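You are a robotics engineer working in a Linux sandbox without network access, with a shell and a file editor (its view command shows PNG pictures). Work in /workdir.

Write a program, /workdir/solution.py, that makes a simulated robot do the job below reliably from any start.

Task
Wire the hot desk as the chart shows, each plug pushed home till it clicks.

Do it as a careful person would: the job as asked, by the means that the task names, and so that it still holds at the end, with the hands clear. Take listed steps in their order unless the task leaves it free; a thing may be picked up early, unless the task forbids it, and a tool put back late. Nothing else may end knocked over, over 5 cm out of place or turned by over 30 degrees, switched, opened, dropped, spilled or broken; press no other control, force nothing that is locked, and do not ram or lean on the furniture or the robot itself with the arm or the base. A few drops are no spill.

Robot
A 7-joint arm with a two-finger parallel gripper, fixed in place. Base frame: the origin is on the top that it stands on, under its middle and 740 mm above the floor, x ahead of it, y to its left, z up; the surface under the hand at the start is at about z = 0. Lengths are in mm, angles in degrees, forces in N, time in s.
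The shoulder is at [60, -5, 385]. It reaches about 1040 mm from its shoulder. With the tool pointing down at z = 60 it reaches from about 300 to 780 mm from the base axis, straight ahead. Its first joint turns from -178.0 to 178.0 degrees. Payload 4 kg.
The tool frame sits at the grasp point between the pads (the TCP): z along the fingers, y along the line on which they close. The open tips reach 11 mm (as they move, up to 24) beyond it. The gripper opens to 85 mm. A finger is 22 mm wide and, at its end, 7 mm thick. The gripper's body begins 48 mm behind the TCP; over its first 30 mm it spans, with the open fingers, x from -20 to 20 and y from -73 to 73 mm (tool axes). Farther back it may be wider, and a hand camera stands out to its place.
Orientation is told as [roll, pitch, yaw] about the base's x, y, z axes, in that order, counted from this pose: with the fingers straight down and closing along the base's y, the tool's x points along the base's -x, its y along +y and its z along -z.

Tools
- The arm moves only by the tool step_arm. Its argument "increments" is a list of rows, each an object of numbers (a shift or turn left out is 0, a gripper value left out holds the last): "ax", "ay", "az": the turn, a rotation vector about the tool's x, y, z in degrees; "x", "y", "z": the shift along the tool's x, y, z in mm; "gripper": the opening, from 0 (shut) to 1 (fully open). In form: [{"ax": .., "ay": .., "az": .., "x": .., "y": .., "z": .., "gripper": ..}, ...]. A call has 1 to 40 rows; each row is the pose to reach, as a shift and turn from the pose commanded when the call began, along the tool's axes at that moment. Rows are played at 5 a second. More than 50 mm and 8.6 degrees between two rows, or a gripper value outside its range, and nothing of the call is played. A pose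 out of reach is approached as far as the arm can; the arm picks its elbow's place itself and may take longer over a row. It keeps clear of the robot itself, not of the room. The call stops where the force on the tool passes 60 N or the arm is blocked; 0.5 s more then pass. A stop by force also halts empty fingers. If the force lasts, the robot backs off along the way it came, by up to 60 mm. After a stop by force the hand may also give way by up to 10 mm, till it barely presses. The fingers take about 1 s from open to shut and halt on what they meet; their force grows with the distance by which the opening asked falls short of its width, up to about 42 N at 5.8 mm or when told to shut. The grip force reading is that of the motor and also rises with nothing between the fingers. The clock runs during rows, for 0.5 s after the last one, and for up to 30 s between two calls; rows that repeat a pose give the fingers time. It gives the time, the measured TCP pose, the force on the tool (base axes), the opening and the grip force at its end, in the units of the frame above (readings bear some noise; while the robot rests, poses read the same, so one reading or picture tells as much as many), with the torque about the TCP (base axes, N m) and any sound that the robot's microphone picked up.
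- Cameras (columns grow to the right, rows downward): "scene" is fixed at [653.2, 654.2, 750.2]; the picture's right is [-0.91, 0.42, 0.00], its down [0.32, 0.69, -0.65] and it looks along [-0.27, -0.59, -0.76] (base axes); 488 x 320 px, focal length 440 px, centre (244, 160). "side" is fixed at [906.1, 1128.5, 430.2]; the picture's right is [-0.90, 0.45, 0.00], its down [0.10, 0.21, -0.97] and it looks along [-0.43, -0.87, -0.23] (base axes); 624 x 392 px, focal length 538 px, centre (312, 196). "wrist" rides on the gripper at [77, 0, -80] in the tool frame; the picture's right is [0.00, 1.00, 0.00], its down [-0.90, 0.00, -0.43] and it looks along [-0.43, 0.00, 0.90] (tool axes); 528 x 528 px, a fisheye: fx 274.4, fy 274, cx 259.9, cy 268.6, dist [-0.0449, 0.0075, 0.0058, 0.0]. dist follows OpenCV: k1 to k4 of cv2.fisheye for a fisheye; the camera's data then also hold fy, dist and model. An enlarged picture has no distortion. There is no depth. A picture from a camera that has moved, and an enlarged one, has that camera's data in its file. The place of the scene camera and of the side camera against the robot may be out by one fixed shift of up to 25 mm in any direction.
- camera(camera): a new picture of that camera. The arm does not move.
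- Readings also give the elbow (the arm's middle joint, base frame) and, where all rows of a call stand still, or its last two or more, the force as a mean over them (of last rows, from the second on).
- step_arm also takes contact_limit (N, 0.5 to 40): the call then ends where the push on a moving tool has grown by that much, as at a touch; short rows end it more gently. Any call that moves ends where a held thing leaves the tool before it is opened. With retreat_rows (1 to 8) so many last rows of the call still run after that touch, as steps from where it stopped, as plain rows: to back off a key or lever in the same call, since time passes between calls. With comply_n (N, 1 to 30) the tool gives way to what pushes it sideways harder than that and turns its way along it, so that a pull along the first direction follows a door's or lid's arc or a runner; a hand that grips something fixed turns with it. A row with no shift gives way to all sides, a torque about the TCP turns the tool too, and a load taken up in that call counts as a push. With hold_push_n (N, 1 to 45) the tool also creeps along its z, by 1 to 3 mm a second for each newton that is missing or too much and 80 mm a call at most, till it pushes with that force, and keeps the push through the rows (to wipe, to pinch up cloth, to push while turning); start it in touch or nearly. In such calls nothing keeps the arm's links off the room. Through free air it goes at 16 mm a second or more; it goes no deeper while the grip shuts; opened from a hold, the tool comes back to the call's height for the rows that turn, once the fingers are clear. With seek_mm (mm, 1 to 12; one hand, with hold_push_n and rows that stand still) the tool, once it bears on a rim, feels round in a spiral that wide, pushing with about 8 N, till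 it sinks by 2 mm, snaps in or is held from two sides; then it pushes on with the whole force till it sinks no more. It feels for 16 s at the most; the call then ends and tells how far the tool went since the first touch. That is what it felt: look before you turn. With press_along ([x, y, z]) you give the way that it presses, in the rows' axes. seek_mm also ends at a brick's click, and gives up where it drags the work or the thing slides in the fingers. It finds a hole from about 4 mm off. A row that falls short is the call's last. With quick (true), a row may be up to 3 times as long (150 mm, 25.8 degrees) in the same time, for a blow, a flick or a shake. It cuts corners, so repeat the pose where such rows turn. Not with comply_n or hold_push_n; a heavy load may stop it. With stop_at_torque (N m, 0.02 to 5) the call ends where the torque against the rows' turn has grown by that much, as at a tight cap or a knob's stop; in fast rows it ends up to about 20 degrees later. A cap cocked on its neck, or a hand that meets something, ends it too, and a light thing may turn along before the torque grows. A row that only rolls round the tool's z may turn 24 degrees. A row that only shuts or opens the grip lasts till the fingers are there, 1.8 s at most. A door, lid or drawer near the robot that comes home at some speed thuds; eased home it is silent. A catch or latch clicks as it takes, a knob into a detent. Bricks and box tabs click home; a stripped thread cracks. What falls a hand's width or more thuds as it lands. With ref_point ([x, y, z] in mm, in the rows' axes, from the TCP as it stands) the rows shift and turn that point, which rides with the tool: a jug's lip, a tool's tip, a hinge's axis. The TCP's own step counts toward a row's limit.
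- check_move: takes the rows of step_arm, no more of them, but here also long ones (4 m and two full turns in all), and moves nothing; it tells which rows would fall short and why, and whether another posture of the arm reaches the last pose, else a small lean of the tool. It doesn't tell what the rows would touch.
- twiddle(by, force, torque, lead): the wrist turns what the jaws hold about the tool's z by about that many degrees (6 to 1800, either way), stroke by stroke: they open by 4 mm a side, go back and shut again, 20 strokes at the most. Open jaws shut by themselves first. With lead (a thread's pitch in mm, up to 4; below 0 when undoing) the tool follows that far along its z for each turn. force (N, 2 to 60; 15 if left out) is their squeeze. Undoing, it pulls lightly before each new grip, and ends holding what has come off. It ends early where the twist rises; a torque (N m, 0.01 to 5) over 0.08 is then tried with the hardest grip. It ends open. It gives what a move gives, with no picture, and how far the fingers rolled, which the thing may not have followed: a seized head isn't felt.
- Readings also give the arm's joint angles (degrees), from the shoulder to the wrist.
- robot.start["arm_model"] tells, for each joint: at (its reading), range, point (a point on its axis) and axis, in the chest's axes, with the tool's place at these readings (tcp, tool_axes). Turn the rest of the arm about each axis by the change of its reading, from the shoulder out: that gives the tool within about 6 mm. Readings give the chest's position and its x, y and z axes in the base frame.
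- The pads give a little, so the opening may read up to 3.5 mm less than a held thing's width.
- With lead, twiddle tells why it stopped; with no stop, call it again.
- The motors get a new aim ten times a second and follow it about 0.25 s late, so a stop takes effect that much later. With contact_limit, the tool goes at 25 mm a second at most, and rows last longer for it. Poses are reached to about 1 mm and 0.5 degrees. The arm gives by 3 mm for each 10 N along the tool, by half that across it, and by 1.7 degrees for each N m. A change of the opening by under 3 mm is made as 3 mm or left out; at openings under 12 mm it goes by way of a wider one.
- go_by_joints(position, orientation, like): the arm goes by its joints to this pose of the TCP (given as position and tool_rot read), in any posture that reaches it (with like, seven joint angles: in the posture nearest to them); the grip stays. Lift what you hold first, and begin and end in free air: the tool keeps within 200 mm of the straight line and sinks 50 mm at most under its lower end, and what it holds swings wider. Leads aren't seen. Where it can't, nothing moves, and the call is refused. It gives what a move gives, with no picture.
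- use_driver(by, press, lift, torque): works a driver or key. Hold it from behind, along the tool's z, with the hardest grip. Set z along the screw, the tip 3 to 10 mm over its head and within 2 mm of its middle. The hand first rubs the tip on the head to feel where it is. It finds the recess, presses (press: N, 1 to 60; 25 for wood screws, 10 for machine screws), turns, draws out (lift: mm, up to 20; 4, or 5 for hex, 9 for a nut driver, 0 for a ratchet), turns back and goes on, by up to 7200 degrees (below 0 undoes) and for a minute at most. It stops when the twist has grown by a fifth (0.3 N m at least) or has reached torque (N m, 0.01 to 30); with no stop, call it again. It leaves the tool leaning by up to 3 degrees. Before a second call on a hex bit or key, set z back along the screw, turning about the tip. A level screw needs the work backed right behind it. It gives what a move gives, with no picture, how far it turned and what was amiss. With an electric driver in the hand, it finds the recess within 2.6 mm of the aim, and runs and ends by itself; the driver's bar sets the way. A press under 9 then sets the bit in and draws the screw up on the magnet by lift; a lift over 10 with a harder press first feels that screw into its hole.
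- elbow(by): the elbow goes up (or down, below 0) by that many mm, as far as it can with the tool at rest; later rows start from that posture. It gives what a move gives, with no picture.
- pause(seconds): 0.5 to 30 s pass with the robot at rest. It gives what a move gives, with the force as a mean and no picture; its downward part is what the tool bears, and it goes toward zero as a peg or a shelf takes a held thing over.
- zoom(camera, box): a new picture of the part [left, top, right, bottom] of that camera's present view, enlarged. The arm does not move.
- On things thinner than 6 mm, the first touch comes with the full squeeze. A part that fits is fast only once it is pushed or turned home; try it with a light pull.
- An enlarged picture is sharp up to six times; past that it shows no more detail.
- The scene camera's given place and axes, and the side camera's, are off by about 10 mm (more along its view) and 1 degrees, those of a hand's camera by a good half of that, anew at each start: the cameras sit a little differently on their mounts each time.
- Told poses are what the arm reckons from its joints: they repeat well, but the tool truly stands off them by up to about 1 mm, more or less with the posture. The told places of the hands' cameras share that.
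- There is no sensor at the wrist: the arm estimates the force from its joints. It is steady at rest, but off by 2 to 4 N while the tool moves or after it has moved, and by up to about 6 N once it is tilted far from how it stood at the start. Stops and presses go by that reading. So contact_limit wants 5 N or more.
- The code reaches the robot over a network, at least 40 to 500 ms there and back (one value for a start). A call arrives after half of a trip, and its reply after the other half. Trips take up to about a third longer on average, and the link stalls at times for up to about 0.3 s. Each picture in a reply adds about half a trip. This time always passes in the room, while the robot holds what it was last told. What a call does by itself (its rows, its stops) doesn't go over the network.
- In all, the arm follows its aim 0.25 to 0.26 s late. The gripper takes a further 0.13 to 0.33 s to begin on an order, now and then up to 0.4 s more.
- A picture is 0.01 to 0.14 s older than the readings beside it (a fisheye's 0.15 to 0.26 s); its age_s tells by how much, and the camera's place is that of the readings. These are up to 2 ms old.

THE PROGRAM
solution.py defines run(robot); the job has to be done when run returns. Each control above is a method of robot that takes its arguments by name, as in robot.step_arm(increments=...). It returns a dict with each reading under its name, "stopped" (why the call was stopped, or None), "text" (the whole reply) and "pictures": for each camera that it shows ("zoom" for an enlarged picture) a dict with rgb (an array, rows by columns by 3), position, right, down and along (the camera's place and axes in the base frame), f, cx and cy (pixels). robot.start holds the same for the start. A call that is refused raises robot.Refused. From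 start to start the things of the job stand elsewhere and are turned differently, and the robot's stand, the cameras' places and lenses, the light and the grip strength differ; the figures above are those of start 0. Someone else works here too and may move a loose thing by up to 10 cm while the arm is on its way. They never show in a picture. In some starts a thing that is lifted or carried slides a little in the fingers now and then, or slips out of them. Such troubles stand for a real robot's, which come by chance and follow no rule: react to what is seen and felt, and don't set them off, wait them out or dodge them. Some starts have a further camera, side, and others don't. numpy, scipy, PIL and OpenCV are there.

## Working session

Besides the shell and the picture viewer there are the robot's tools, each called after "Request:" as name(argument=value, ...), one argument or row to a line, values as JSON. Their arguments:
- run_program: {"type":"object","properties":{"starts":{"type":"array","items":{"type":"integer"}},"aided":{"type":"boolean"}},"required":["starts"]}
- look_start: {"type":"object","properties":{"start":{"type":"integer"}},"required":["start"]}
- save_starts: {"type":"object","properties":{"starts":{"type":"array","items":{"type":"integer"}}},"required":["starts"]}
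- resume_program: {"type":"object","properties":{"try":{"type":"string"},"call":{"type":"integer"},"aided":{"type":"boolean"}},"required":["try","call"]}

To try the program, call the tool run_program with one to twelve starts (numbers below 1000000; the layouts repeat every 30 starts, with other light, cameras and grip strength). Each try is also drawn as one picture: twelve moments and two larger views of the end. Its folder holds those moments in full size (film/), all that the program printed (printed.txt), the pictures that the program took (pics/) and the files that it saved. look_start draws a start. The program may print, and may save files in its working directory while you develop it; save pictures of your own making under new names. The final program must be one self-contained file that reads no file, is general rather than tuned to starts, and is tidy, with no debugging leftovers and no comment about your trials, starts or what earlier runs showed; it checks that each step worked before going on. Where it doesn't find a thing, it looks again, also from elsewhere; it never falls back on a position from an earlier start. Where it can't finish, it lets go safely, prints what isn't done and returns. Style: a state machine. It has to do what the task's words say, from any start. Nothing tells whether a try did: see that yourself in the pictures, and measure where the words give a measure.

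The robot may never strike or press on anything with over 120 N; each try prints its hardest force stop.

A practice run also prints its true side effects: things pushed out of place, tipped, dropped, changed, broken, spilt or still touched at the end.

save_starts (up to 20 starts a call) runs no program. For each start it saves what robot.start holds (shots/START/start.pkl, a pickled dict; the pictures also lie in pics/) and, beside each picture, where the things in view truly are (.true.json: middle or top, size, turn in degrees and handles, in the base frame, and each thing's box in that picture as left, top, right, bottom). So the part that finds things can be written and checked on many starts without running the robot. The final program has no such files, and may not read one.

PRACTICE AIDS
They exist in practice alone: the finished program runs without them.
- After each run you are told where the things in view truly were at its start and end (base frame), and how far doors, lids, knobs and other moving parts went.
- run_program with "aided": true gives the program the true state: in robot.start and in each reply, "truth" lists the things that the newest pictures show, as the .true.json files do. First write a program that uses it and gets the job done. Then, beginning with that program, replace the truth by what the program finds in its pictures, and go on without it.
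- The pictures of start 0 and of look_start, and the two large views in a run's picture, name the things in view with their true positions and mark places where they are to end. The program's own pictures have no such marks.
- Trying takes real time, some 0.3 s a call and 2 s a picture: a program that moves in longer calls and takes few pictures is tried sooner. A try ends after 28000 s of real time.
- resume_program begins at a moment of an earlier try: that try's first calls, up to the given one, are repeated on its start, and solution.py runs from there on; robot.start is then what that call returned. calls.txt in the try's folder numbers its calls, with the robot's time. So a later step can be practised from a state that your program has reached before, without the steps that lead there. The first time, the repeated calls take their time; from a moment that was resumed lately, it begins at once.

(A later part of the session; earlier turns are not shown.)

```bash
cd /workdir && sed -n 1,420p src/g_job.py
```

```text
# ------------------------------------------------------------------ the state machine

MOST_SETBACKS = 30
MOST_PICKS = 70
PATIENCE = 6       # how many picks a lead gets for one click before it is laid out anew
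HANGING = 440.0    # from this height a lead hangs clear of the desk


class Job:
    """Each state is a method that does one step, checks it and returns the next state."""

    def __init__(self, robot):
        self.arm = Arm(robot)
        self.room = self.arm.room
        self.row = self.desk = None
        self.setbacks = 0
        self.picks = dict.fromkeys(CHART, 0)   # for each lead, since its last click
        self.pressed = set()     # the sockets whose plugs were given a second push
        self.heeded = 0          # how many of the sounds heard have been dealt with
        self.taken = 0           # how many had been heard when the plug in hand was taken
        self.plug = None         # the plug being worked on
        self.planners = ()       # the kinds of plan that may be made for it
        self.plan = None
        self.views = []          # the close pictures of it
        self.hold = None         # its pose in the tool's frame while it is held
        self.end = None          # where it is being carried

    def run(self):
        state = self.find_devices
        while state and self.setbacks < MOST_SETBACKS + 5:
            snapshot(self, state)  # DEV
            try:
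                state = state()
            except (Setback, self.arm.robot.Refused, ValueError) as trouble:
                print(f"{state.__name__}: {trouble}")
                trace(trouble)  # DEV
                self.setbacks += 1
                state = self.recover
        if state:
            self.arm.fingers(30)
        missing = [f"{colour} lead at {socket}" for colour, ends in CHART.items()
                   for socket in ends if self.desk is None or socket not in self.desk.home]
        print("Not done: " + ", ".join(missing) if missing else "All plugs are home.")

    # ---- finding the sockets

    def find_devices(self):
        """Look down on the desk from several places until the row of sockets shows."""
        arm, views, score = self.arm, [], 0
        arm.move(shifted(arm.pose, max(0, 400 - arm.pose[2, 3]) * UP), mm=40)
        arm.fingers(30)
        for direction, top in ((22, 22), (40, 130), (0, 270), (-25, 0), (65, 65)):
            target = 540 * level(direction)
            if arm.try_aim(target, [UP, UP - 0.2 * level(direction)], 520, 20,
                           top + np.arange(-30, 31, 15)):
                views += [arm.zoom(target + side * arm.pose[:3, 1], 270) for side in (-170, 170)]
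                score, self.row = find_row(views)
                log('row', score, self.row[:3, 3], bearing(self.row[:3, 0]), arm.joints)  # DEV
                if score > 0.8 and not self.setbacks:
                    break
        if score < 0.55:
            raise Setback("the sockets are not in sight")
        self.room.furnish(self.row)
        return self.measure_sockets

    def measure_sockets(self):
        """Sight the sockets from many sides, which also calibrates the camera's mount."""
        arm, sightings = self.arm, []
        looks = [(150, (0, -0.25, 1), 90), (380, (0, -0.6, 1), 90), (380, (-0.3, -0.1, 1), 0),
                 (150, (0.2, -0.2, 1), 180), (280, (0, -0.3, 1), 270), (80, (0, -0.6, 1), 45),
                 (420, (0.2, -0.3, 1), 180), (300, (0, -0.9, 1), 270)]
        for look, (along, outward, top) in enumerate(looks):
            row = self.row
            headings = bearing(row[:3, 0]) + top + np.arange(-30, 31, 15)
            if not arm.try_aim(place_in(row, (along, 0, 35)), [row[:3, :3] @ outward], 320, 14,
                               headings):
                continue
            for middle, radius in ((82, 110), (325, 105), (490, 60)):
                if abs(middle - along) < 220:
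                    view = arm.zoom(place_in(row, (middle, 0, 35)), radius)
                    sightings += sight_sockets(view, row, look, 21)
            if len(sightings) > 3:
                arm.drift, arm.mount_error, self.row, misses = adjust(sightings, row)
                sightings = [s for s, miss in zip(sightings, misses) if miss < 1.5]
        log('drift', arm.drift, 'looks', len({s[1] for s in sightings}), 'n', len(sightings), len({s[0] for s in sightings}), 'miss', round(np.median(misses), 2), round(max(misses), 2), 'row', self.row[:3, 3], round(bearing(self.row[:3, 0]), 2))  # DEV
        if len({s[0] for s in sightings}) < len(PORTS) - 2 or len({s[1] for s in sightings}) < 4:
            raise Setback("the sockets do not show well enough")
        self.room.furnish(self.row)
        self.desk = Desk(self.room, self.row)
        return self.survey

    # ---- choosing a plug

    def plan_view(self, view, plane, xs, ys):
        """Likeness maps of a lattice of points before the stand, less what hand and devices hide."""
        points = lattice(plane, xs, ys)
        valid = clear_of_hand(view, points) & ~self.room.hidden(view.eye, plane, xs, ys)
        valid &= points[..., 0] > 100
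        if valid.mean() < 0.02:
            return dict.fromkeys(CHART, np.zeros(valid.shape, np.float32))
        return likeness_maps(view.colours(points), 1 / (xs[1] - xs[0]), valid)

    def spot_on_desk(self, view):
        """The plugs that seem to lie on the desk in a picture, each with a score."""
        desk, plane, xs, ys = self.desk, self.row @ pose((0, 0, 9)), DESK_ALONG, DESK_ACROSS
        maps, spots = self.plan_view(view, plane, xs, ys), []
        for colour in CHART:
            desk.maps[colour] = np.maximum(desk.maps[colour], maps[colour])
            for score, x, y, heading in spot_plugs(maps[colour], kind_of(colour)):
                T = plane @ pose((xs[x], ys[y], 0), turn([0, 0, heading]))
                plug = Plug(colour, T, clutter=clutter_round(maps, colour, x, y, heading))
                spots.append((score - 0.08 * desk.tries_at(T), plug))
        return spots

    def survey(self):
        """Find the plugs that lie on the desk, from more places if some do not show."""
        arm, desk, row = self.arm, self.desk, self.row
        if len(desk.home) == 2 * len(CHART) or arm.heard("pop", self.heeded):
            return self.verify
        desk.maps, desk.loose = dict.fromkeys(CHART, 0), []
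        lengthwise = bearing(desk.front) + np.array([0, 20, -20, 180, 160, 200])
        outwards = [UP + k * row[:3, 0] for k in (0, -0.2, 0.2, -0.4)]
        spots, looks = [], 0
        for above, targets, radius in ((290, (70, 290, 510), 200), (520, (520,), 260),
                                       (80, (80,), 260), (300, (300,), 260)):
            if not arm.try_aim(place_in(row, (above, -180, 0)), outwards, 480, 22,
                               lengthwise if len(targets) > 1 else range(0, 360, 20)):
                continue
            looks += 1
            for along in targets:
                spots += self.spot_on_desk(arm.zoom(place_in(row, (along, -180, 0)), radius))
            if desk.sort_out(spots) > 0.78:
                break
        for plug in desk.loose: log('  spot', plug.colour, desk.in_row(plug.pose)[:2, 3].round(), round(bearing(desk.in_row(plug.pose)[:3, 0])), round(float(plug.clutter), 2))  # DEV
        if not looks:
            raise Setback("the desk cannot be looked at")
        for colour in CHART:
            if desk.missing(colour) and not desk.lying(colour):
                log('  astray', colour)  # DEV
                self.picks[colour] += PATIENCE if looks > 1 else 2
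        return self.choose

    def begin(self, plug, planner):
        """Take up a plug if the planner finds a way."""
        self.plug, self.planners, self.plan = plug, (planner,), planner(plug)
        if not self.plan: log('  no plan', planner.__name__, plug.colour, self.desk.in_row(plug.pose)[:2, 3].round(), round(bearing(self.desk.in_row(plug.pose)[:3, 0])))  # DEV
        return self.plan is not None

    def begin_hoist(self, colour):
        return any(self.begin(plug, self.desk.hoist_plan) for plug in self.desk.handles(colour))

    def choose(self):
        """Pick the plug to deal with next, and the way to deal with it."""
        desk = self.desk
        if len(desk.tries) >= MOST_PICKS:
            return self.finish
        for colour in filter(desk.open_sockets, CHART):
            if any(self.begin(plug, desk.aside_plan) for plug in desk.blockers(colour)):
                return self.inspect
            if self.picks[colour] >= PATIENCE and self.begin_hoist(colour):
                return self.inspect
        options = [(desk.difficulty(plug) + extra, means, plug)
                   for plug in [*desk.standing.values(), *desk.loose] if desk.goals(plug)
                   for means, extra in (("direct", 0), ("detour", 0.9), ("any", 2.5))]
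        for _, means, plug in sorted(options, key=lambda option: option[0]):
            self.plug = plug
            if desk.tries_at(plug.pose) % 3 == 2 and desk.drag_way(plug):
                return self.drag
            if means != "any":
                if self.begin(plug, desk.direct_plan if means == "direct" else desk.detour_plan):
                    self.planners = (desk.direct_plan, desk.detour_plan)
                    return self.inspect
            elif desk.drag_way(plug):
                return self.drag
            elif self.begin_hoist(plug.colour):
                return self.inspect
        raise Setback("no plug can be taken to its socket")

    def count_try(self):
        self.desk.tries.append(self.plug.pose[:3, 3])
        self.picks[self.plug.colour] += 1

    def drag(self):
        """Press the shut fingers on a plug that they cannot get round, and draw it into the open."""
        arm = self.arm
        way, tool, pull = self.desk.drag_way(self.plug)
        self.count_try()
        arm.fingers(0)
        arm.travel(way[:1])
        arm.follow(way)
        arm.settle(shifted(tool, 20 * UP))
        arm.move(shifted(tool, -4 * UP), mm=1.5, contact_limit=5)
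        log('  drag touch', self.plug.colour, tip_height(arm.pose), arm.force)  # DEV
        arm.play(between(arm.pose, shifted(arm.pose, pull), 4, 1), hold_push_n=6,
                 press_along=(-arm.pose[2, :3]).tolist())
        log('  dragged', tip_height(arm.pose), arm.force, arm.stopped)  # DEV
        arm.move(shifted(arm.pose, 40 * UP), contact_limit=15)
        arm.fingers(30)
        return self.survey

    # ---- taking a plug

    def inspect_standing(self):
        arm, desk, plug = self.arm, self.desk, self.plug
        mouth = desk.sockets[plug.socket]
        slants = np.roll((0, -0.5, 0.5, -1), 1 - desk.tries_at(plug.pose))
        arm.aim(plug.pose[:3, 3], [desk.front + UP + k * self.row[:3, 0] for k in slants], 230, 10,
                near=self.plan.postures[0])
        self.views = [arm.zoom(plug.pose[:3, 3], 40)]
        found, share = fit_standing(self.views, plug.colour, plug.pose, mouth, (0, 9, -9, 18, -18))
        if share > 0.5:
            plug.pose = found
        elif self.shows_empty(self.views[0], plug.socket) or desk.tries_at(plug.pose) > 3:
            desk.empty(plug.socket)
        return share

    def inspect_lying(self):
        arm, plug, near = self.arm, self.plug, self.plan.postures[0]
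        ahead = plug.pose[:3, 0]
        arm.aim(plug.pose[:3, 3], [UP - k * ahead for k in (0.15, 0.4, -0.2, 0.7)], 250, 10,
                near=near)
        view = arm.zoom(plug.pose[:3, 3], 55)
        plane, span = pose((*plug.pose[:2, 3], 9)), np.arange(-75.0, 76)
        spots = spot_plugs(self.plan_view(view, plane, span, span)[plug.colour], plug.kind)
        if not spots:
            raise Setback(f"the {plug.colour} plug is no longer there")
        _, x, y, heading = min(spots, key=lambda spot: np.hypot(span[spot[1]], span[spot[2]]))
        plug.pose = plane @ pose((span[x], span[y], -2), turn([0, 0, heading]))
        ahead, side = plug.pose[:3, :2].T
        side = side if side @ self.desk.front > 0 else -side
        arm.aim(plug.pose[:3, 3], [UP + j * side - k * ahead for k in (0.15, 0.6)
                                   for j in (0.55, -0.55)], 250, 10, near=near)
        self.views = [view, arm.zoom(plug.pose[:3, 3], 40)]
        plug.pose, share = fit_lying(self.views, plug.colour, plug.pose)
        plane = frame((*plug.pose[:2, 3], 5), plug.pose[:3, 0] * (1, 1, 0), UP)
        plug.space = free_widths(self.plan_view(view, plane, SPAN, SPAN), plug.kind)
        return share

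    def inspect_cord(self):
        arm, plug = self.arm, self.plug
        arm.aim(plug.pose[:3, 3], [UP + k * plug.pose[:3, 0] for k in (0, 0.3, -0.3, 0.6, -0.6)],
                250, 10, near=self.plan.postures[0])
        plane, span = pose(plug.pose[:3, 3]), np.arange(-45.0, 46)
        maps = self.plan_view(arm.zoom(plane[:3, 3], 60), plane, span, span)
        score, x, y, heading = min(spot_cord(maps[plug.colour]), default=(0, 0, 0, 0),
                                   key=lambda spot: np.hypot(span[spot[1]], span[spot[2]]))
        plug.pose = plane @ pose((span[x], span[y], 0), turn([0, 0, heading]))
        return score

    def inspect(self):
        """Measure the plug from near by, and see how much room the fingers have."""
        plug = self.plug
        self.count_try()
        share = (self.inspect_cord() if plug.kind is CORD else
                 self.inspect_standing() if plug.socket else self.inspect_lying())
        log('  inspect', plug.colour, plug.socket or '', round(share, 2), self.desk.in_row(plug.pose)[:3, 3], round(bearing(self.desk.in_row(plug.pose)[:3, 0])), np.degrees(np.arcsin(plug.pose[2, :2])), np.round(plug.space, 1).tolist())  # DEV
        dump('inspect', self.views, plug.colour, plug.pose)  # DEV
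        if share <= 0.5:
            raise Setback(f"the {plug.colour} plug does not show clearly")
        if self.desk.put_off(plug):
            log('  put off')  # DEV
            return self.choose
        self.plan = next(filter(None, (planner(plug) for planner in self.planners)), None)
        if self.plan is None:
            if self.desk.drag_way(plug):
                return self.drag
            raise Setback(f"the {plug.colour} plug cannot be taken as it lies")
        log('  plan', self.plan.goal[1:] if self.plan.goal else 'HOIST', self.row[:3, :3].T @ self.plan.grasp.tool[:3, 2])  # DEV
        return self.take

    def last_look(self):
        """Where the plug is, as seen with the fingers just before it."""
        arm, plug = self.arm, self.plug
        arm.rest()
        view = arm.zoom(plug.pose[:3, 3], 35)
        if plug.socket:
            found, share = fit_plug(self.views + [view], plug.colour, plug.pose,
                                    (2, 1, 1, 3, 5, 5), mouth=self.desk.sockets[plug.socket])
        else:
            narrow = upright_face(plug.pose)[1]
            spread = (3, 0.1, 3, 0.3, 3, 0.1) if narrow else (3, 3, 0.1, 0.3, 0.1, 3)
            found, share = fit_plug([view], plug.colour, plug.pose, spread)
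        log('  last look', round(share, 2), (inverse(plug.pose) @ found)[:3, 3], turn_vector((inverse(plug.pose) @ found)[:3, :3]))  # DEV
        dump('last', [view], plug.colour, found)  # DEV
        if share < 0.45:
            raise Setback(f"the {plug.colour} plug has moved")
        return found

    def take(self):
        """Bring the fingers round the plug, shut them and lift it."""
        arm, plug, grasp = self.arm, self.plug, self.plan.grasp
        arm.fingers(grasp.opening)
        arm.travel(self.plan.postures[:1])
        arm.follow(self.plan.postures)
        arm.settle(plug.approach(grasp.tool))
        found = shifted(plug.pose, -UP) if plug.kind is CORD else self.last_look()
        tool = shifted(grasp.tool, found[:3, 3] - plug.pose[:3, 3])
        plug.pose = found
        if not arm.move(tool, contact_limit=10):
            raise Setback(f"the fingers met something beside the {plug.colour} plug")
        if not plug.socket and 8 < abs(np.degrees(np.arcsin(plug.pose[2, 1]))) < 82: arm.rest(); dump('before', [arm.zoom(plug.pose[:3, 3], 36)], plug.colour, plug.pose)  # DEV
        arm.grip()
        if not plug.socket and 8 < abs(np.degrees(np.arcsin(plug.pose[2, 1]))) < 82: arm.rest(); dump('after', [arm.zoom(plug.pose[:3, 3], 36)], plug.colour, plug.pose); log('  shut', _n[0], arm.opening)  # DEV
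        least = 1.5 if plug.kind is CORD else plug.kind.body[2] - 1.5
        if plug.kind is CORD: log('  cord opening', arm.opening, tip_height(arm.pose))  # DEV
        if not least < arm.opening < np.hypot(*plug.kind.body[1:]) + 1:
            log('  opening', arm.opening)  # DEV
            raise Setback(f"the fingers did not close on the {plug.colour} plug alone")
        hold, self.taken = held_pose(plug.pose, arm.pose), len(arm.sounds)
        if (plug.socket and self.plan.goal and self.plan.goal.socket == plug.socket
                and self.desk.rise(plug.pose, plug.socket) < plug.kind.nose[0] - 4):
            self.hold, self.end = hold, plug.pose
            self.pressed.add(plug.socket)
            return self.push_home
        if not arm.move(plug.lifted(arm.pose), contact_limit=25):
            if arm.opening > plug.kind.body[2] - 3 and "left the tool" not in str(arm.stopped):
                arm.move(tool, contact_limit=10)
            raise Setback(f"the {plug.colour} plug does not come up")
        self.hold = hold
        self.desk.empty(plug.socket)
        if self.plan.goal is None:
            return self.hoist
        self.check_hold()
        return self.carry

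    def holding(self):
        return self.hold is not None and self.arm.opening > self.plug.kind.body[2] - 3

    def check_hold(self):
        """See that the plug is still in the fingers, and allow for any slide or roll."""
        arm, colour = self.arm, self.plug.colour
        arm.rest()
        if not self.holding():
            raise Setback(f"the {colour} plug has slipped out")
        view = arm.zoom(place_in(arm.pose @ self.hold, (4, 0, 0)), 36)
        slid, roll, share = fit_held(view, colour, self.hold, arm.opening)
        log('  hold', round(arm.opening, 1), round(share, 2), round(slid, 1), round(roll), true_hold(arm.pose @ self.hold, colour))  # DEV
        dump('hold', [view], colour, view.hand @ self.hold @ pose((slid, 0, 0), turn([roll, 0, 0])))  # DEV
        self.hold = self.hold @ pose((slid * (abs(slid) > 1.2), 0, 0),
                                     turn([roll * (abs(roll) > 3), 0, 0]))
        if self.plan.goal.socket and (share < 0.4 or abs(slid) > 7):
            raise Setback(f"the {colour} plug has shifted far in the fingers")
        return roll

    def plan_carry(self, goal):
        """The postures that take the held plug to above a goal, or None."""
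        arm = self.arm
        way = self.desk.carry_plan(self.plug, self.hold, goal, [arm.pose], arm.joints)
        if way:
            self.plan, self.end = self.plan._replace(goal=goal), way[0]
        return way and way[3]

    def carry(self):
        """Take the plug to above its goal."""
        others = self.desk.goals(self.plug) if self.plan.goal.socket else []
        for goal in [self.plan.goal, *others]:
            way = self.plan_carry(goal)
            if way is not None:
                self.arm.follow(way)
                return self.insert if goal.socket else self.lay_down
        raise Setback(f"no free way for the {self.plug.colour} plug")

    # ---- putting a plug down

    def hoist(self):
        """Lift the held plug until its lead hangs free, and lay the lead out on the open desk."""
        arm, desk, plug = self.arm, self.desk, self.plug
        self.picks[plug.colour] = 0
        desk.hoists[plug.colour] += 1
        x, y, _ = desk.in_row(arm.pose)[:3, 3]
        arm.hover(place_in(self.row, (np.clip(x, 80, 520), np.clip(y, -200, -110), HANGING)))
        for socket in CHART[plug.colour]:
            desk.standing.pop(socket, None)
        for goal in desk.lane_ends(plug.colour):
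            for end in desk.ends(goal, plug.kind, self.hold):
                tool = end @ inverse(self.hold)
                descent = chain([shifted(tool, 130 * UP), shifted(tool, 50 * UP), tool])
                joints = joint_path(descent, self.room)[1]
                if joints is not None and self.room.hand_clearance(descent, 30.0, False).min() > 5:
                    behind = end[:3, 3] - 280 * goal.poses[0][:3, 0]
                    arm.hover(np.array([*behind[:2], HANGING]), joints[0])
                    arm.travel(joints[:1])
                    arm.follow(joints[:-2])
                    self.plan, self.end = self.plan._replace(goal=goal), end
                    return self.lay_down
        raise Setback(f"no place to lay the {plug.colour} lead")

    def put_back(self):
        """Find a place on the desk for the held plug."""
        arm, desk = self.arm, self.desk
        arm.move(shifted(arm.pose, max(0, 90 - tip_height(arm.pose)) * UP), contact_limit=25)
        held = Plug(self.plug.colour, arm.pose @ self.hold)
        for goal in [*desk.better_places(held), *desk.places(held, range(0, 360, 45))[:60]]:
            if self.plan_carry(goal) is not None:
                return self.carry
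        self.plan = self.plan._replace(goal=desk.lane_ends(held.colour)[0])
        return self.hoist

    def lay_down(self):
        """Lower the held plug until it rests, to take it anew."""
        self.arm.move(shifted(self.end, -2 * UP) @ inverse(self.hold), contact_limit=8)
        return self.release

    def withdraw(self):
        """Draw the open fingers back from their work, then away from the sockets and up."""
        arm, start = self.arm, self.arm.pose
        outs = (110, 50, 0) if self.desk.in_row(start)[1, 3] > -25 else (0,)
        least = min(self.room.hand_clearance(start, arm.opening) - 1, 2)
        for out, (back, up) in product(outs, ((50, 0), (25, 25), (0, 40))):
            clear = backed(start, back, up)
            for T in ways_out(shifted(clear, out * self.desk.front), CORD_HEIGHT):
                poses = chain([start, clear, T])
                if self.room.hand_clearance(poses, arm.opening).min() <= least:
                    continue
                joints = joint_path(poses, self.room, arm.joints)[1]
                if joints is not None:
                    arm.move(clear, contact_limit=12)
                    if gap(arm.pose, clear)[0] > 4: log('  withdraw off', (arm.pose - clear)[:3, 3], arm.stopped, arm.force)  # DEV
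                    if arm.stopped: log('  withdraw stopped', arm.stopped, arm.force)  # DEV
                    if not arm.stopped:
```

```bash
cd /workdir && sed -n 420,603p src/g_job.py; cat src/e_plan.py
```

```text
                    if not arm.stopped:
                        arm.follow(joints[len(chain([start, clear])):])
                    return
        log('  retreat')  # DEV
        arm.retreat()

    def release(self):
        """Let go and get clear."""
        if self.plan.goal.socket: log('  eased', self.arm.force, round(self.depth(), 1))  # DEV
        self.arm.fingers(self.arm.opening + RELEASE)
        if self.plan.goal.socket: log('  eased, open', self.arm.force, round(self.depth(), 1))  # DEV
        self.hold = None
        self.withdraw()
        self.desk.loose = []
        return self.choose if self.desk.standing else self.survey

    # ---- plugging in

    def depth(self):
        """How deep the held plug's tip is in its socket, by the arm's readings."""
        rise = self.desk.rise(self.arm.pose @ self.hold, self.plan.goal.socket)
        return self.plug.kind.nose[0] - rise

    def press(self, T, force, **options):
        """Go to a pose while pushing straight down."""
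        self.arm.play(between(self.arm.pose, T, 20, 4) + [T] * 7, hold_push_n=force,
                      press_along=(-self.arm.pose[2, :3]).tolist(), **options)

    def is_in(self):
        """Whether the nose is in the hole: it lies deep, or it sinks under a firmer push."""
        depth = self.depth()
        if depth > 0.33 * self.plug.kind.nose[0]:
            return True
        self.press(self.arm.pose, 15)
        log('  firm', round(self.depth(), 1))  # DEV
        return self.depth() > max(depth + 1.2, 2.0)

    def insert(self):
        """Lower the plug with a light push, and feel round if its nose lands on the rim."""
        arm, plug, (_, socket, final) = self.arm, self.plug, self.plan.goal
        for aside in (0, 3, -3):
            start = self.end @ pose((0, 0, aside))
            if not arm.move(shifted(start, 12 * UP) @ inverse(self.hold), contact_limit=15):
                raise Setback(f"something is in the way above {socket}")
            if abs(self.check_hold()) > 15:
                return self.carry
            arm.move(start @ inverse(self.hold), contact_limit=8)
            aimed = arm.pose
            self.press(aimed, 9)
            log('  light', socket, round(self.depth(), 1), (inverse(self.end) @ arm.pose @ self.hold)[1:3, 3])  # DEV
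            if self.is_in():
                self.press(shifted(arm.pose, (arm.pose - aimed)[:3, 3] * (1, 1, 0)), 9)
                return self.push_home if final else self.park
            self.press(arm.pose, 9, seek_mm=5)
            log('  seek', round(self.depth(), 1), (inverse(self.end) @ arm.pose @ self.hold)[1:3, 3], str(arm.stopped)[17:170])  # DEV
            wandered = (arm.pose - aimed)[:3, 3] * (1, 1, 0)
            if np.linalg.norm(wandered) > 5:
                self.press(shifted(arm.pose, -wandered), 9)
                log('  back', round(self.depth(), 1), (inverse(self.end) @ arm.pose @ self.hold)[1:3, 3])  # DEV
            if self.is_in():
                return self.push_home if final else self.park
            arm.move(shifted(arm.pose, 8 * UP), contact_limit=30)
        raise Setback(f"the {plug.colour} plug does not find {socket}")

    def park(self):
        """Leave the plug standing in the socket, short of its latch, to take it with another grip."""
        arm, socket = self.arm, self.plan.goal.socket
        for force in (12, 14):
            if self.depth() < 0.6 * self.plug.kind.nose[0]:
                self.press(arm.pose, force)
        self.press(arm.pose, 5)
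        log('  parked', round(self.depth(), 1))  # DEV
        self.desk.standing[socket] = Plug(self.plug.colour, arm.pose @ self.hold, socket)
        return self.release

    def stays_home(self):
        """Follow a click through, then ease off step by step; tells whether the plug stays down."""
        depth, heard = self.depth(), len(self.arm.sounds)
        if depth < self.plug.kind.nose[0] - 0.5:
            self.press(self.arm.pose, 26)
            log('  follow', round(depth, 1), round(self.depth(), 1))  # DEV
        for force in (20, 12, 6):
            self.press(self.arm.pose, force)
        return self.depth() > depth - 4 and not self.arm.heard("pop", heard)

    def push_home(self):
        """Push the plug straight in until it clicks; if it sticks, rock it to and fro."""
        arm, plug, socket = self.arm, self.plug, self.plan.goal.socket
        pivot = pose(self.desk.sockets[socket], arm.pose[:3, :3])
        from_pivot = inverse(pivot) @ arm.pose
        for force, angle in [(16, 0), (22, 0), (25, 0), (25, 3), (25, -3), (25, 6), (25, -6),
                             (31, 0), (31, 3), (31, -3)]:
            T = pivot @ pose(axes=turn([0, angle, 0])) @ from_pivot
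            T[2, 3] = arm.pose[2, 3]
            if angle and self.room.hand_clearance(T, arm.opening) < -2:
                continue
            self.press(T, force)
            if force > 16: log('  push', socket, force, angle, round(self.depth(), 1), arm.sounds[self.taken:], (inverse(self.end) @ arm.pose @ self.hold)[1:3, 3])  # DEV
            clicked_before = plug.socket == socket and force > 22
            if arm.heard("snap", self.taken) or clicked_before and self.depth() > plug.kind.nose[0]:
                if self.stays_home():
                    self.desk.fill(socket, plug.colour, self.end)
                    self.picks[plug.colour] = 0
                    return self.release
                log('  came out', self.depth(), arm.force)  # DEV
                self.taken = len(arm.sounds)
            if not self.holding() or self.depth() > plug.kind.nose[0] + 4:
                break
        raise Setback(f"the {plug.colour} plug does not click into {socket}")

    # ---- checking the work

    def shows_empty(self, view, socket):
        near = pose(self.desk.sockets[socket], self.row[:3, :3])
        return find_socket(view, socket, near, 4) is not None

    def is_home(self, T, socket):
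        return self.desk.rise(T, socket) < (2.2 if socket in self.pressed else 1.2)

    def look_at(self, plug):
        """Where a plug that has clicked in stands now, or None if it has left its socket."""
        arm, desk = self.arm, self.desk
        mouth, fits = desk.sockets[plug.socket], []
        for slant in (None, 0, -0.5, 0.5):
            if slant is not None and not arm.try_aim(
                    mouth, [desk.front + k * UP + slant * self.row[:3, 0] for k in (0.8, 1.3, 2)],
                    270, 10):
                continue
            camera = arm.pose @ arm.mount
            ray = unit(mouth - camera[:3, 3])
            if ray @ camera[:3, 2] < 0.85 or ray[2] < -0.92 or ray @ desk.front > -0.3:
                continue
            view = arm.zoom(plug.pose[:3, 3], 38)
            if self.shows_empty(view, plug.socket):
                return None
            T, share = fit_standing([view], plug.colour, plug.pose, mouth, (0,))
            log('  seen', plug.socket, slant, round(share, 2), round(desk.rise(T, plug.socket), 1))  # DEV
            dump('seen', [view], plug.colour, T)  # DEV
            if share > 0.55 and self.is_home(T, plug.socket):
                return T
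            fits.append((T, share))
        T, share = best_fit(fits, 0) if fits else (plug.pose, 1)
        return T if share > 0.55 else plug.pose if share > 0.25 else None

    def verify(self):
        """See that the plugs are still home, and take up again any that is not."""
        desk = self.desk
        self.heeded = len(self.arm.sounds)
        for socket, plug in sorted(desk.home.items(), key=lambda item: PORTS[item[0]].along):
            T = self.look_at(plug)
            if T is None or not self.is_home(T, socket):
                print(f"The {plug.colour} plug has come loose from {socket}.")
                desk.empty(socket)
                if T is not None:
                    desk.standing[socket] = Plug(plug.colour, T, socket)
        if len(desk.home) < 2 * len(CHART) or self.arm.heard("pop", self.heeded):
            return self.survey
        return self.finish

    def finish(self):
        """Leave the hand open and high over the front of the desk."""
        if self.desk:
            self.arm.hover(place_in(self.row, (280, -200, 350)))
        return None

    def recover(self):
        """After a setback: put down what is held, get the hand clear and look again."""
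        arm = self.arm
        if self.holding():
            if self.plan.goal is None or self.plan.goal.socket:
                return self.put_back
            if self.desk.in_row(arm.pose)[1, 3] < -50:
                arm.move(shifted(arm.pose, (20 - tip_height(arm.pose)) * UP), contact_limit=8)
        self.hold = None
        arm.fingers(max(arm.opening, 30))
        if self.desk and arm.is_low():
            self.withdraw()
        if self.setbacks >= MOST_SETBACKS:
            return self.finish
        return self.survey if self.desk else self.find_devices


def run(robot):
    Job(robot).run()
# ------------------------------------------------------------------ planning a pick and a carry

CORD_REACH = 330.0    # how far a plug may go from the socket that holds its other end
CORD_SPAN = 295.0     # how far from that socket it lies when the cord has drawn it along
CARRY_HEIGHT = 125.0
RELEASE = 14.0        # how much wider the fingers go to let go
FINGER_ROOM = 10.5    # the free width that a finger needs beside a plug
HOVER = 1.5           # the gap between a plug's tip and the socket before the push

# Where a plug is to go: the poses that will do, the socket (None for a place on the desk),
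# and whether the plug is to stay there.
Goal = namedtuple("Goal", "poses socket final")
# A way to take a plug: the tool's pose, and the finger gap to come with.
Grasp = namedtuple("Grasp", "tool opening")
# One pick and carry: the postures lead from above the cords to just before the grasp.
# With no goal, the lead is to be hoisted and laid out anew.
Plan = namedtuple("Plan", "grasp postures goal")


def rolled(T, angle):
    return T @ pose(axes=turn([angle, 0, 0]))


def grip_pose(angle, below):
    """The tool's pose in a plug's frame.

    The fingers slant forward by the angle from the -z axis, and their lower corner lies so far
    below the plug's axis.  The nose stays free, and the camera looks down on it.
    """
    c, s, _ = level(angle)
    axes = np.column_stack([(c, 0, s), (0, -1, 0), (s, 0, -c)])
    corner = np.array([10 - 2 * FINGER_HALF * c, 0, -below])
    return pose(corner - axes @ (-FINGER_HALF, 0, FINGER_TIP), axes)


def upright_face(T):
    """A plug's pose, rolled so that its uppermost face is z; and whether that is a narrow one."""
    quarter = max(range(4), key=lambda k: rolled(T, 90 * k)[2, 2])
    return rolled(T, 90 * quarter), quarter % 2 == 1


def lying_grasps(T, kind, space, any_way):
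    """Ways to take a lying plug, best first; those for any way only serve to move it.

    The space is the free width on its left and right: up to any cord, and up to any thick thing.
    """
    face, narrow = upright_face(T)
    width, height = kind.body[:0:-1] if narrow else kind.body[1:]
    roll = np.degrees(np.arctan2(face[2, 1], face[2, 2]))
    askew = roll - (np.clip(roll, -10, 10) if abs(roll) > 5 else 0)
    face = rolled(face, -askew)
    width = (width, height, 0) @ level(abs(askew))
    below = min(face[2, 3], height / 2 + 3) - 1.5
    deep = min(space[0]) > FINGER_ROOM
    left, right = np.clip(np.array(space[0 if deep else 1]) - 8.5, 2.5, 7.0)
    ways = [(angle, 0, 0, 0) for angle in (55, 60, 48, 42, 35, 28)]
    if any_way:
        ways = sorted(product((5, 25, 42, 55), (0, 14, -14, 28, -28), (0, 12, -12, 24, -24), (0, 180)),
                      key=lambda way: way[0] / 60 + abs(way[1]) / 14 + abs(way[2]) / 10)
    for angle, swing, lean, flip in ways:
        opening = width + left + right + 26 * level(abs(swing))[1] + height * level(abs(lean))[1]
        aside = pose((0, (left - right) / 2, 0), turn([0, 0, swing + flip]) @ turn([lean, 0, 0]))
        tool = face @ aside @ grip_pose(angle, below)
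        tips = place_in(tool, hand_balls(opening)[:, :3])[:, 2].min()
        least = 1.5 if deep or lean else min(6.0, height - 5.5)
        yield Grasp(shifted(tool, max(0.0, least - tips) * UP), opening)


def standing_grasps(T, kind):
    """Ways to take a plug that stands in a socket."""
    for angle, quarter in product((60, 75, 90, 50), range(4)):
        c, s, _ = level(angle)
        grip = pose((-1, 0, 0)) @ grip_pose(angle, FINGER_HALF * s + 6 * c)
        yield Grasp(rolled(T, 90 * quarter) @ grip, kind.body[1 + quarter % 2] + 16)


def held_pose(plug, tool):
    """The pose that a plug takes in the tool's frame once the fingers have squared it."""
    T = inverse(tool) @ plug
    axes = T[:3, :3]
    across = max((sign * axes[:, k] for sign in (-1, 1) for k in (1, 2)), key=lambda v: v[1])
    axis = np.cross(across, (0, 1, 0))
    return pose(T[:3, 3] * (1, 0, 1), Rotation.from_rotvec(
        axis / max(np.linalg.norm(axis), 1e-9) * np.arccos(min(across[1], 1))).as_matrix() @ axes)


def carry_ways(start, end, closing, detours):
    """Runs of plug poses from start to end, each with a penalty.

    The plug swings round the vertical on its way to a detour, and tips over before or after.
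    The closing axis of the fingers is given in the plug's frame.
    """
    short = wrap(bearing(end[:3, :3] @ closing) - bearing(start[:3, :3] @ closing))
    for swing, penalty in ((short, 0), (short - np.copysign(360, short), 6)):
        tipping = turn_vector((turn([0, 0, swing]) @ start[:3, :3]).T @ end[:3, :3])
        tips = (0.3, 0.6, 0.0) if abs(swing) < 150 else (0.0, 0.3)
        for out, tip, height in product(detours, tips, (end[2, 3], end[2, 3] + 70)):
            def key(place, z, swung, tipped):
                return np.array([*place[:2], z, swung, tipped])

            a, b = start[:3, 3], end[:3, 3]
            keys = [key(a, a[2], 0, 0), key(a, max(a[2], height - 30), 0, 0.8 * tip),
                    key(b + out, height, 1, tip), key(b, b[2], 1, 1)]
            units = np.array([35, 35, 35, 12 / max(abs(swing), 1), 12 / max(np.linalg.norm(tipping), 1)])
            steps = np.vstack([np.linspace(p, q, 2 + int(np.abs((q - p) / units).max()))[1:]
                               for p, q in zip(keys, keys[1:])])
            yield penalty, [pose(k[:3], turn([0, 0, k[3] * swing]) @ start[:3, :3] @ turn(k[4] * tipping))
                            for k in steps]


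def plan_carry(room, lead_in, hold, opening, end, anchor, joints=None):
    """The postures for taking a held plug from the last tool pose of lead_in to above its end.

    There the fingers need room for this opening.
    Returns (cost, postures of lead_in, postures of the carry), or None.
    """
    to_tool = inverse(hold)
    to_socket = end[2, 0] < -0.95
    detours = [-out * room.row[:3, 1] for out in ((130, 60, 210) if to_socket else (0, 60))]
    start = lead_in[-1] @ hold
    above = pose((*end[:2, 3], CARRY_HEIGHT if to_socket else end[2, 3] + 50), end[:3, :3])
    descent = [T @ to_tool for T in between(above, end, 30, 10)]
    seated = shifted(descent[-1], -15 * UP)
    if to_socket and (room.hand_clearance(seated, opening, False) < -6 or body_height(seated) < 14):
        return None
    if (room.hand_clearance(descent, opening, False).min() < 0
            or joint_path(descent, room)[1] is None or joint_path(lead_in, room, joints)[1] is None):
        return None
    best = None
    for penalty, plugs in carry_ways(start, above, hold[1, :3], detours):
        if best and best[0] < 0.6 * len(plugs) + penalty:
            break
        if anchor is not None:
            taut = np.linalg.norm([T[:3, 3] - anchor for T in [start] + plugs], axis=1)
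            if taut.max() > max(CORD_REACH, taut[0] + 10):
                continue
        tools = [T @ to_tool for T in plugs]
        free = room.hand_clearance(tools, 16.0)
        if np.any(free < np.minimum(6 + 5 * np.arange(len(tools)), 18)):
            continue
        cost, path = joint_path(lead_in + tools + descent, room, joints)
        if path is not None and (best is None or cost + penalty < best[0]):
            best = (cost + penalty, path[:len(lead_in)], path[len(lead_in):-len(descent)])
    return best
```

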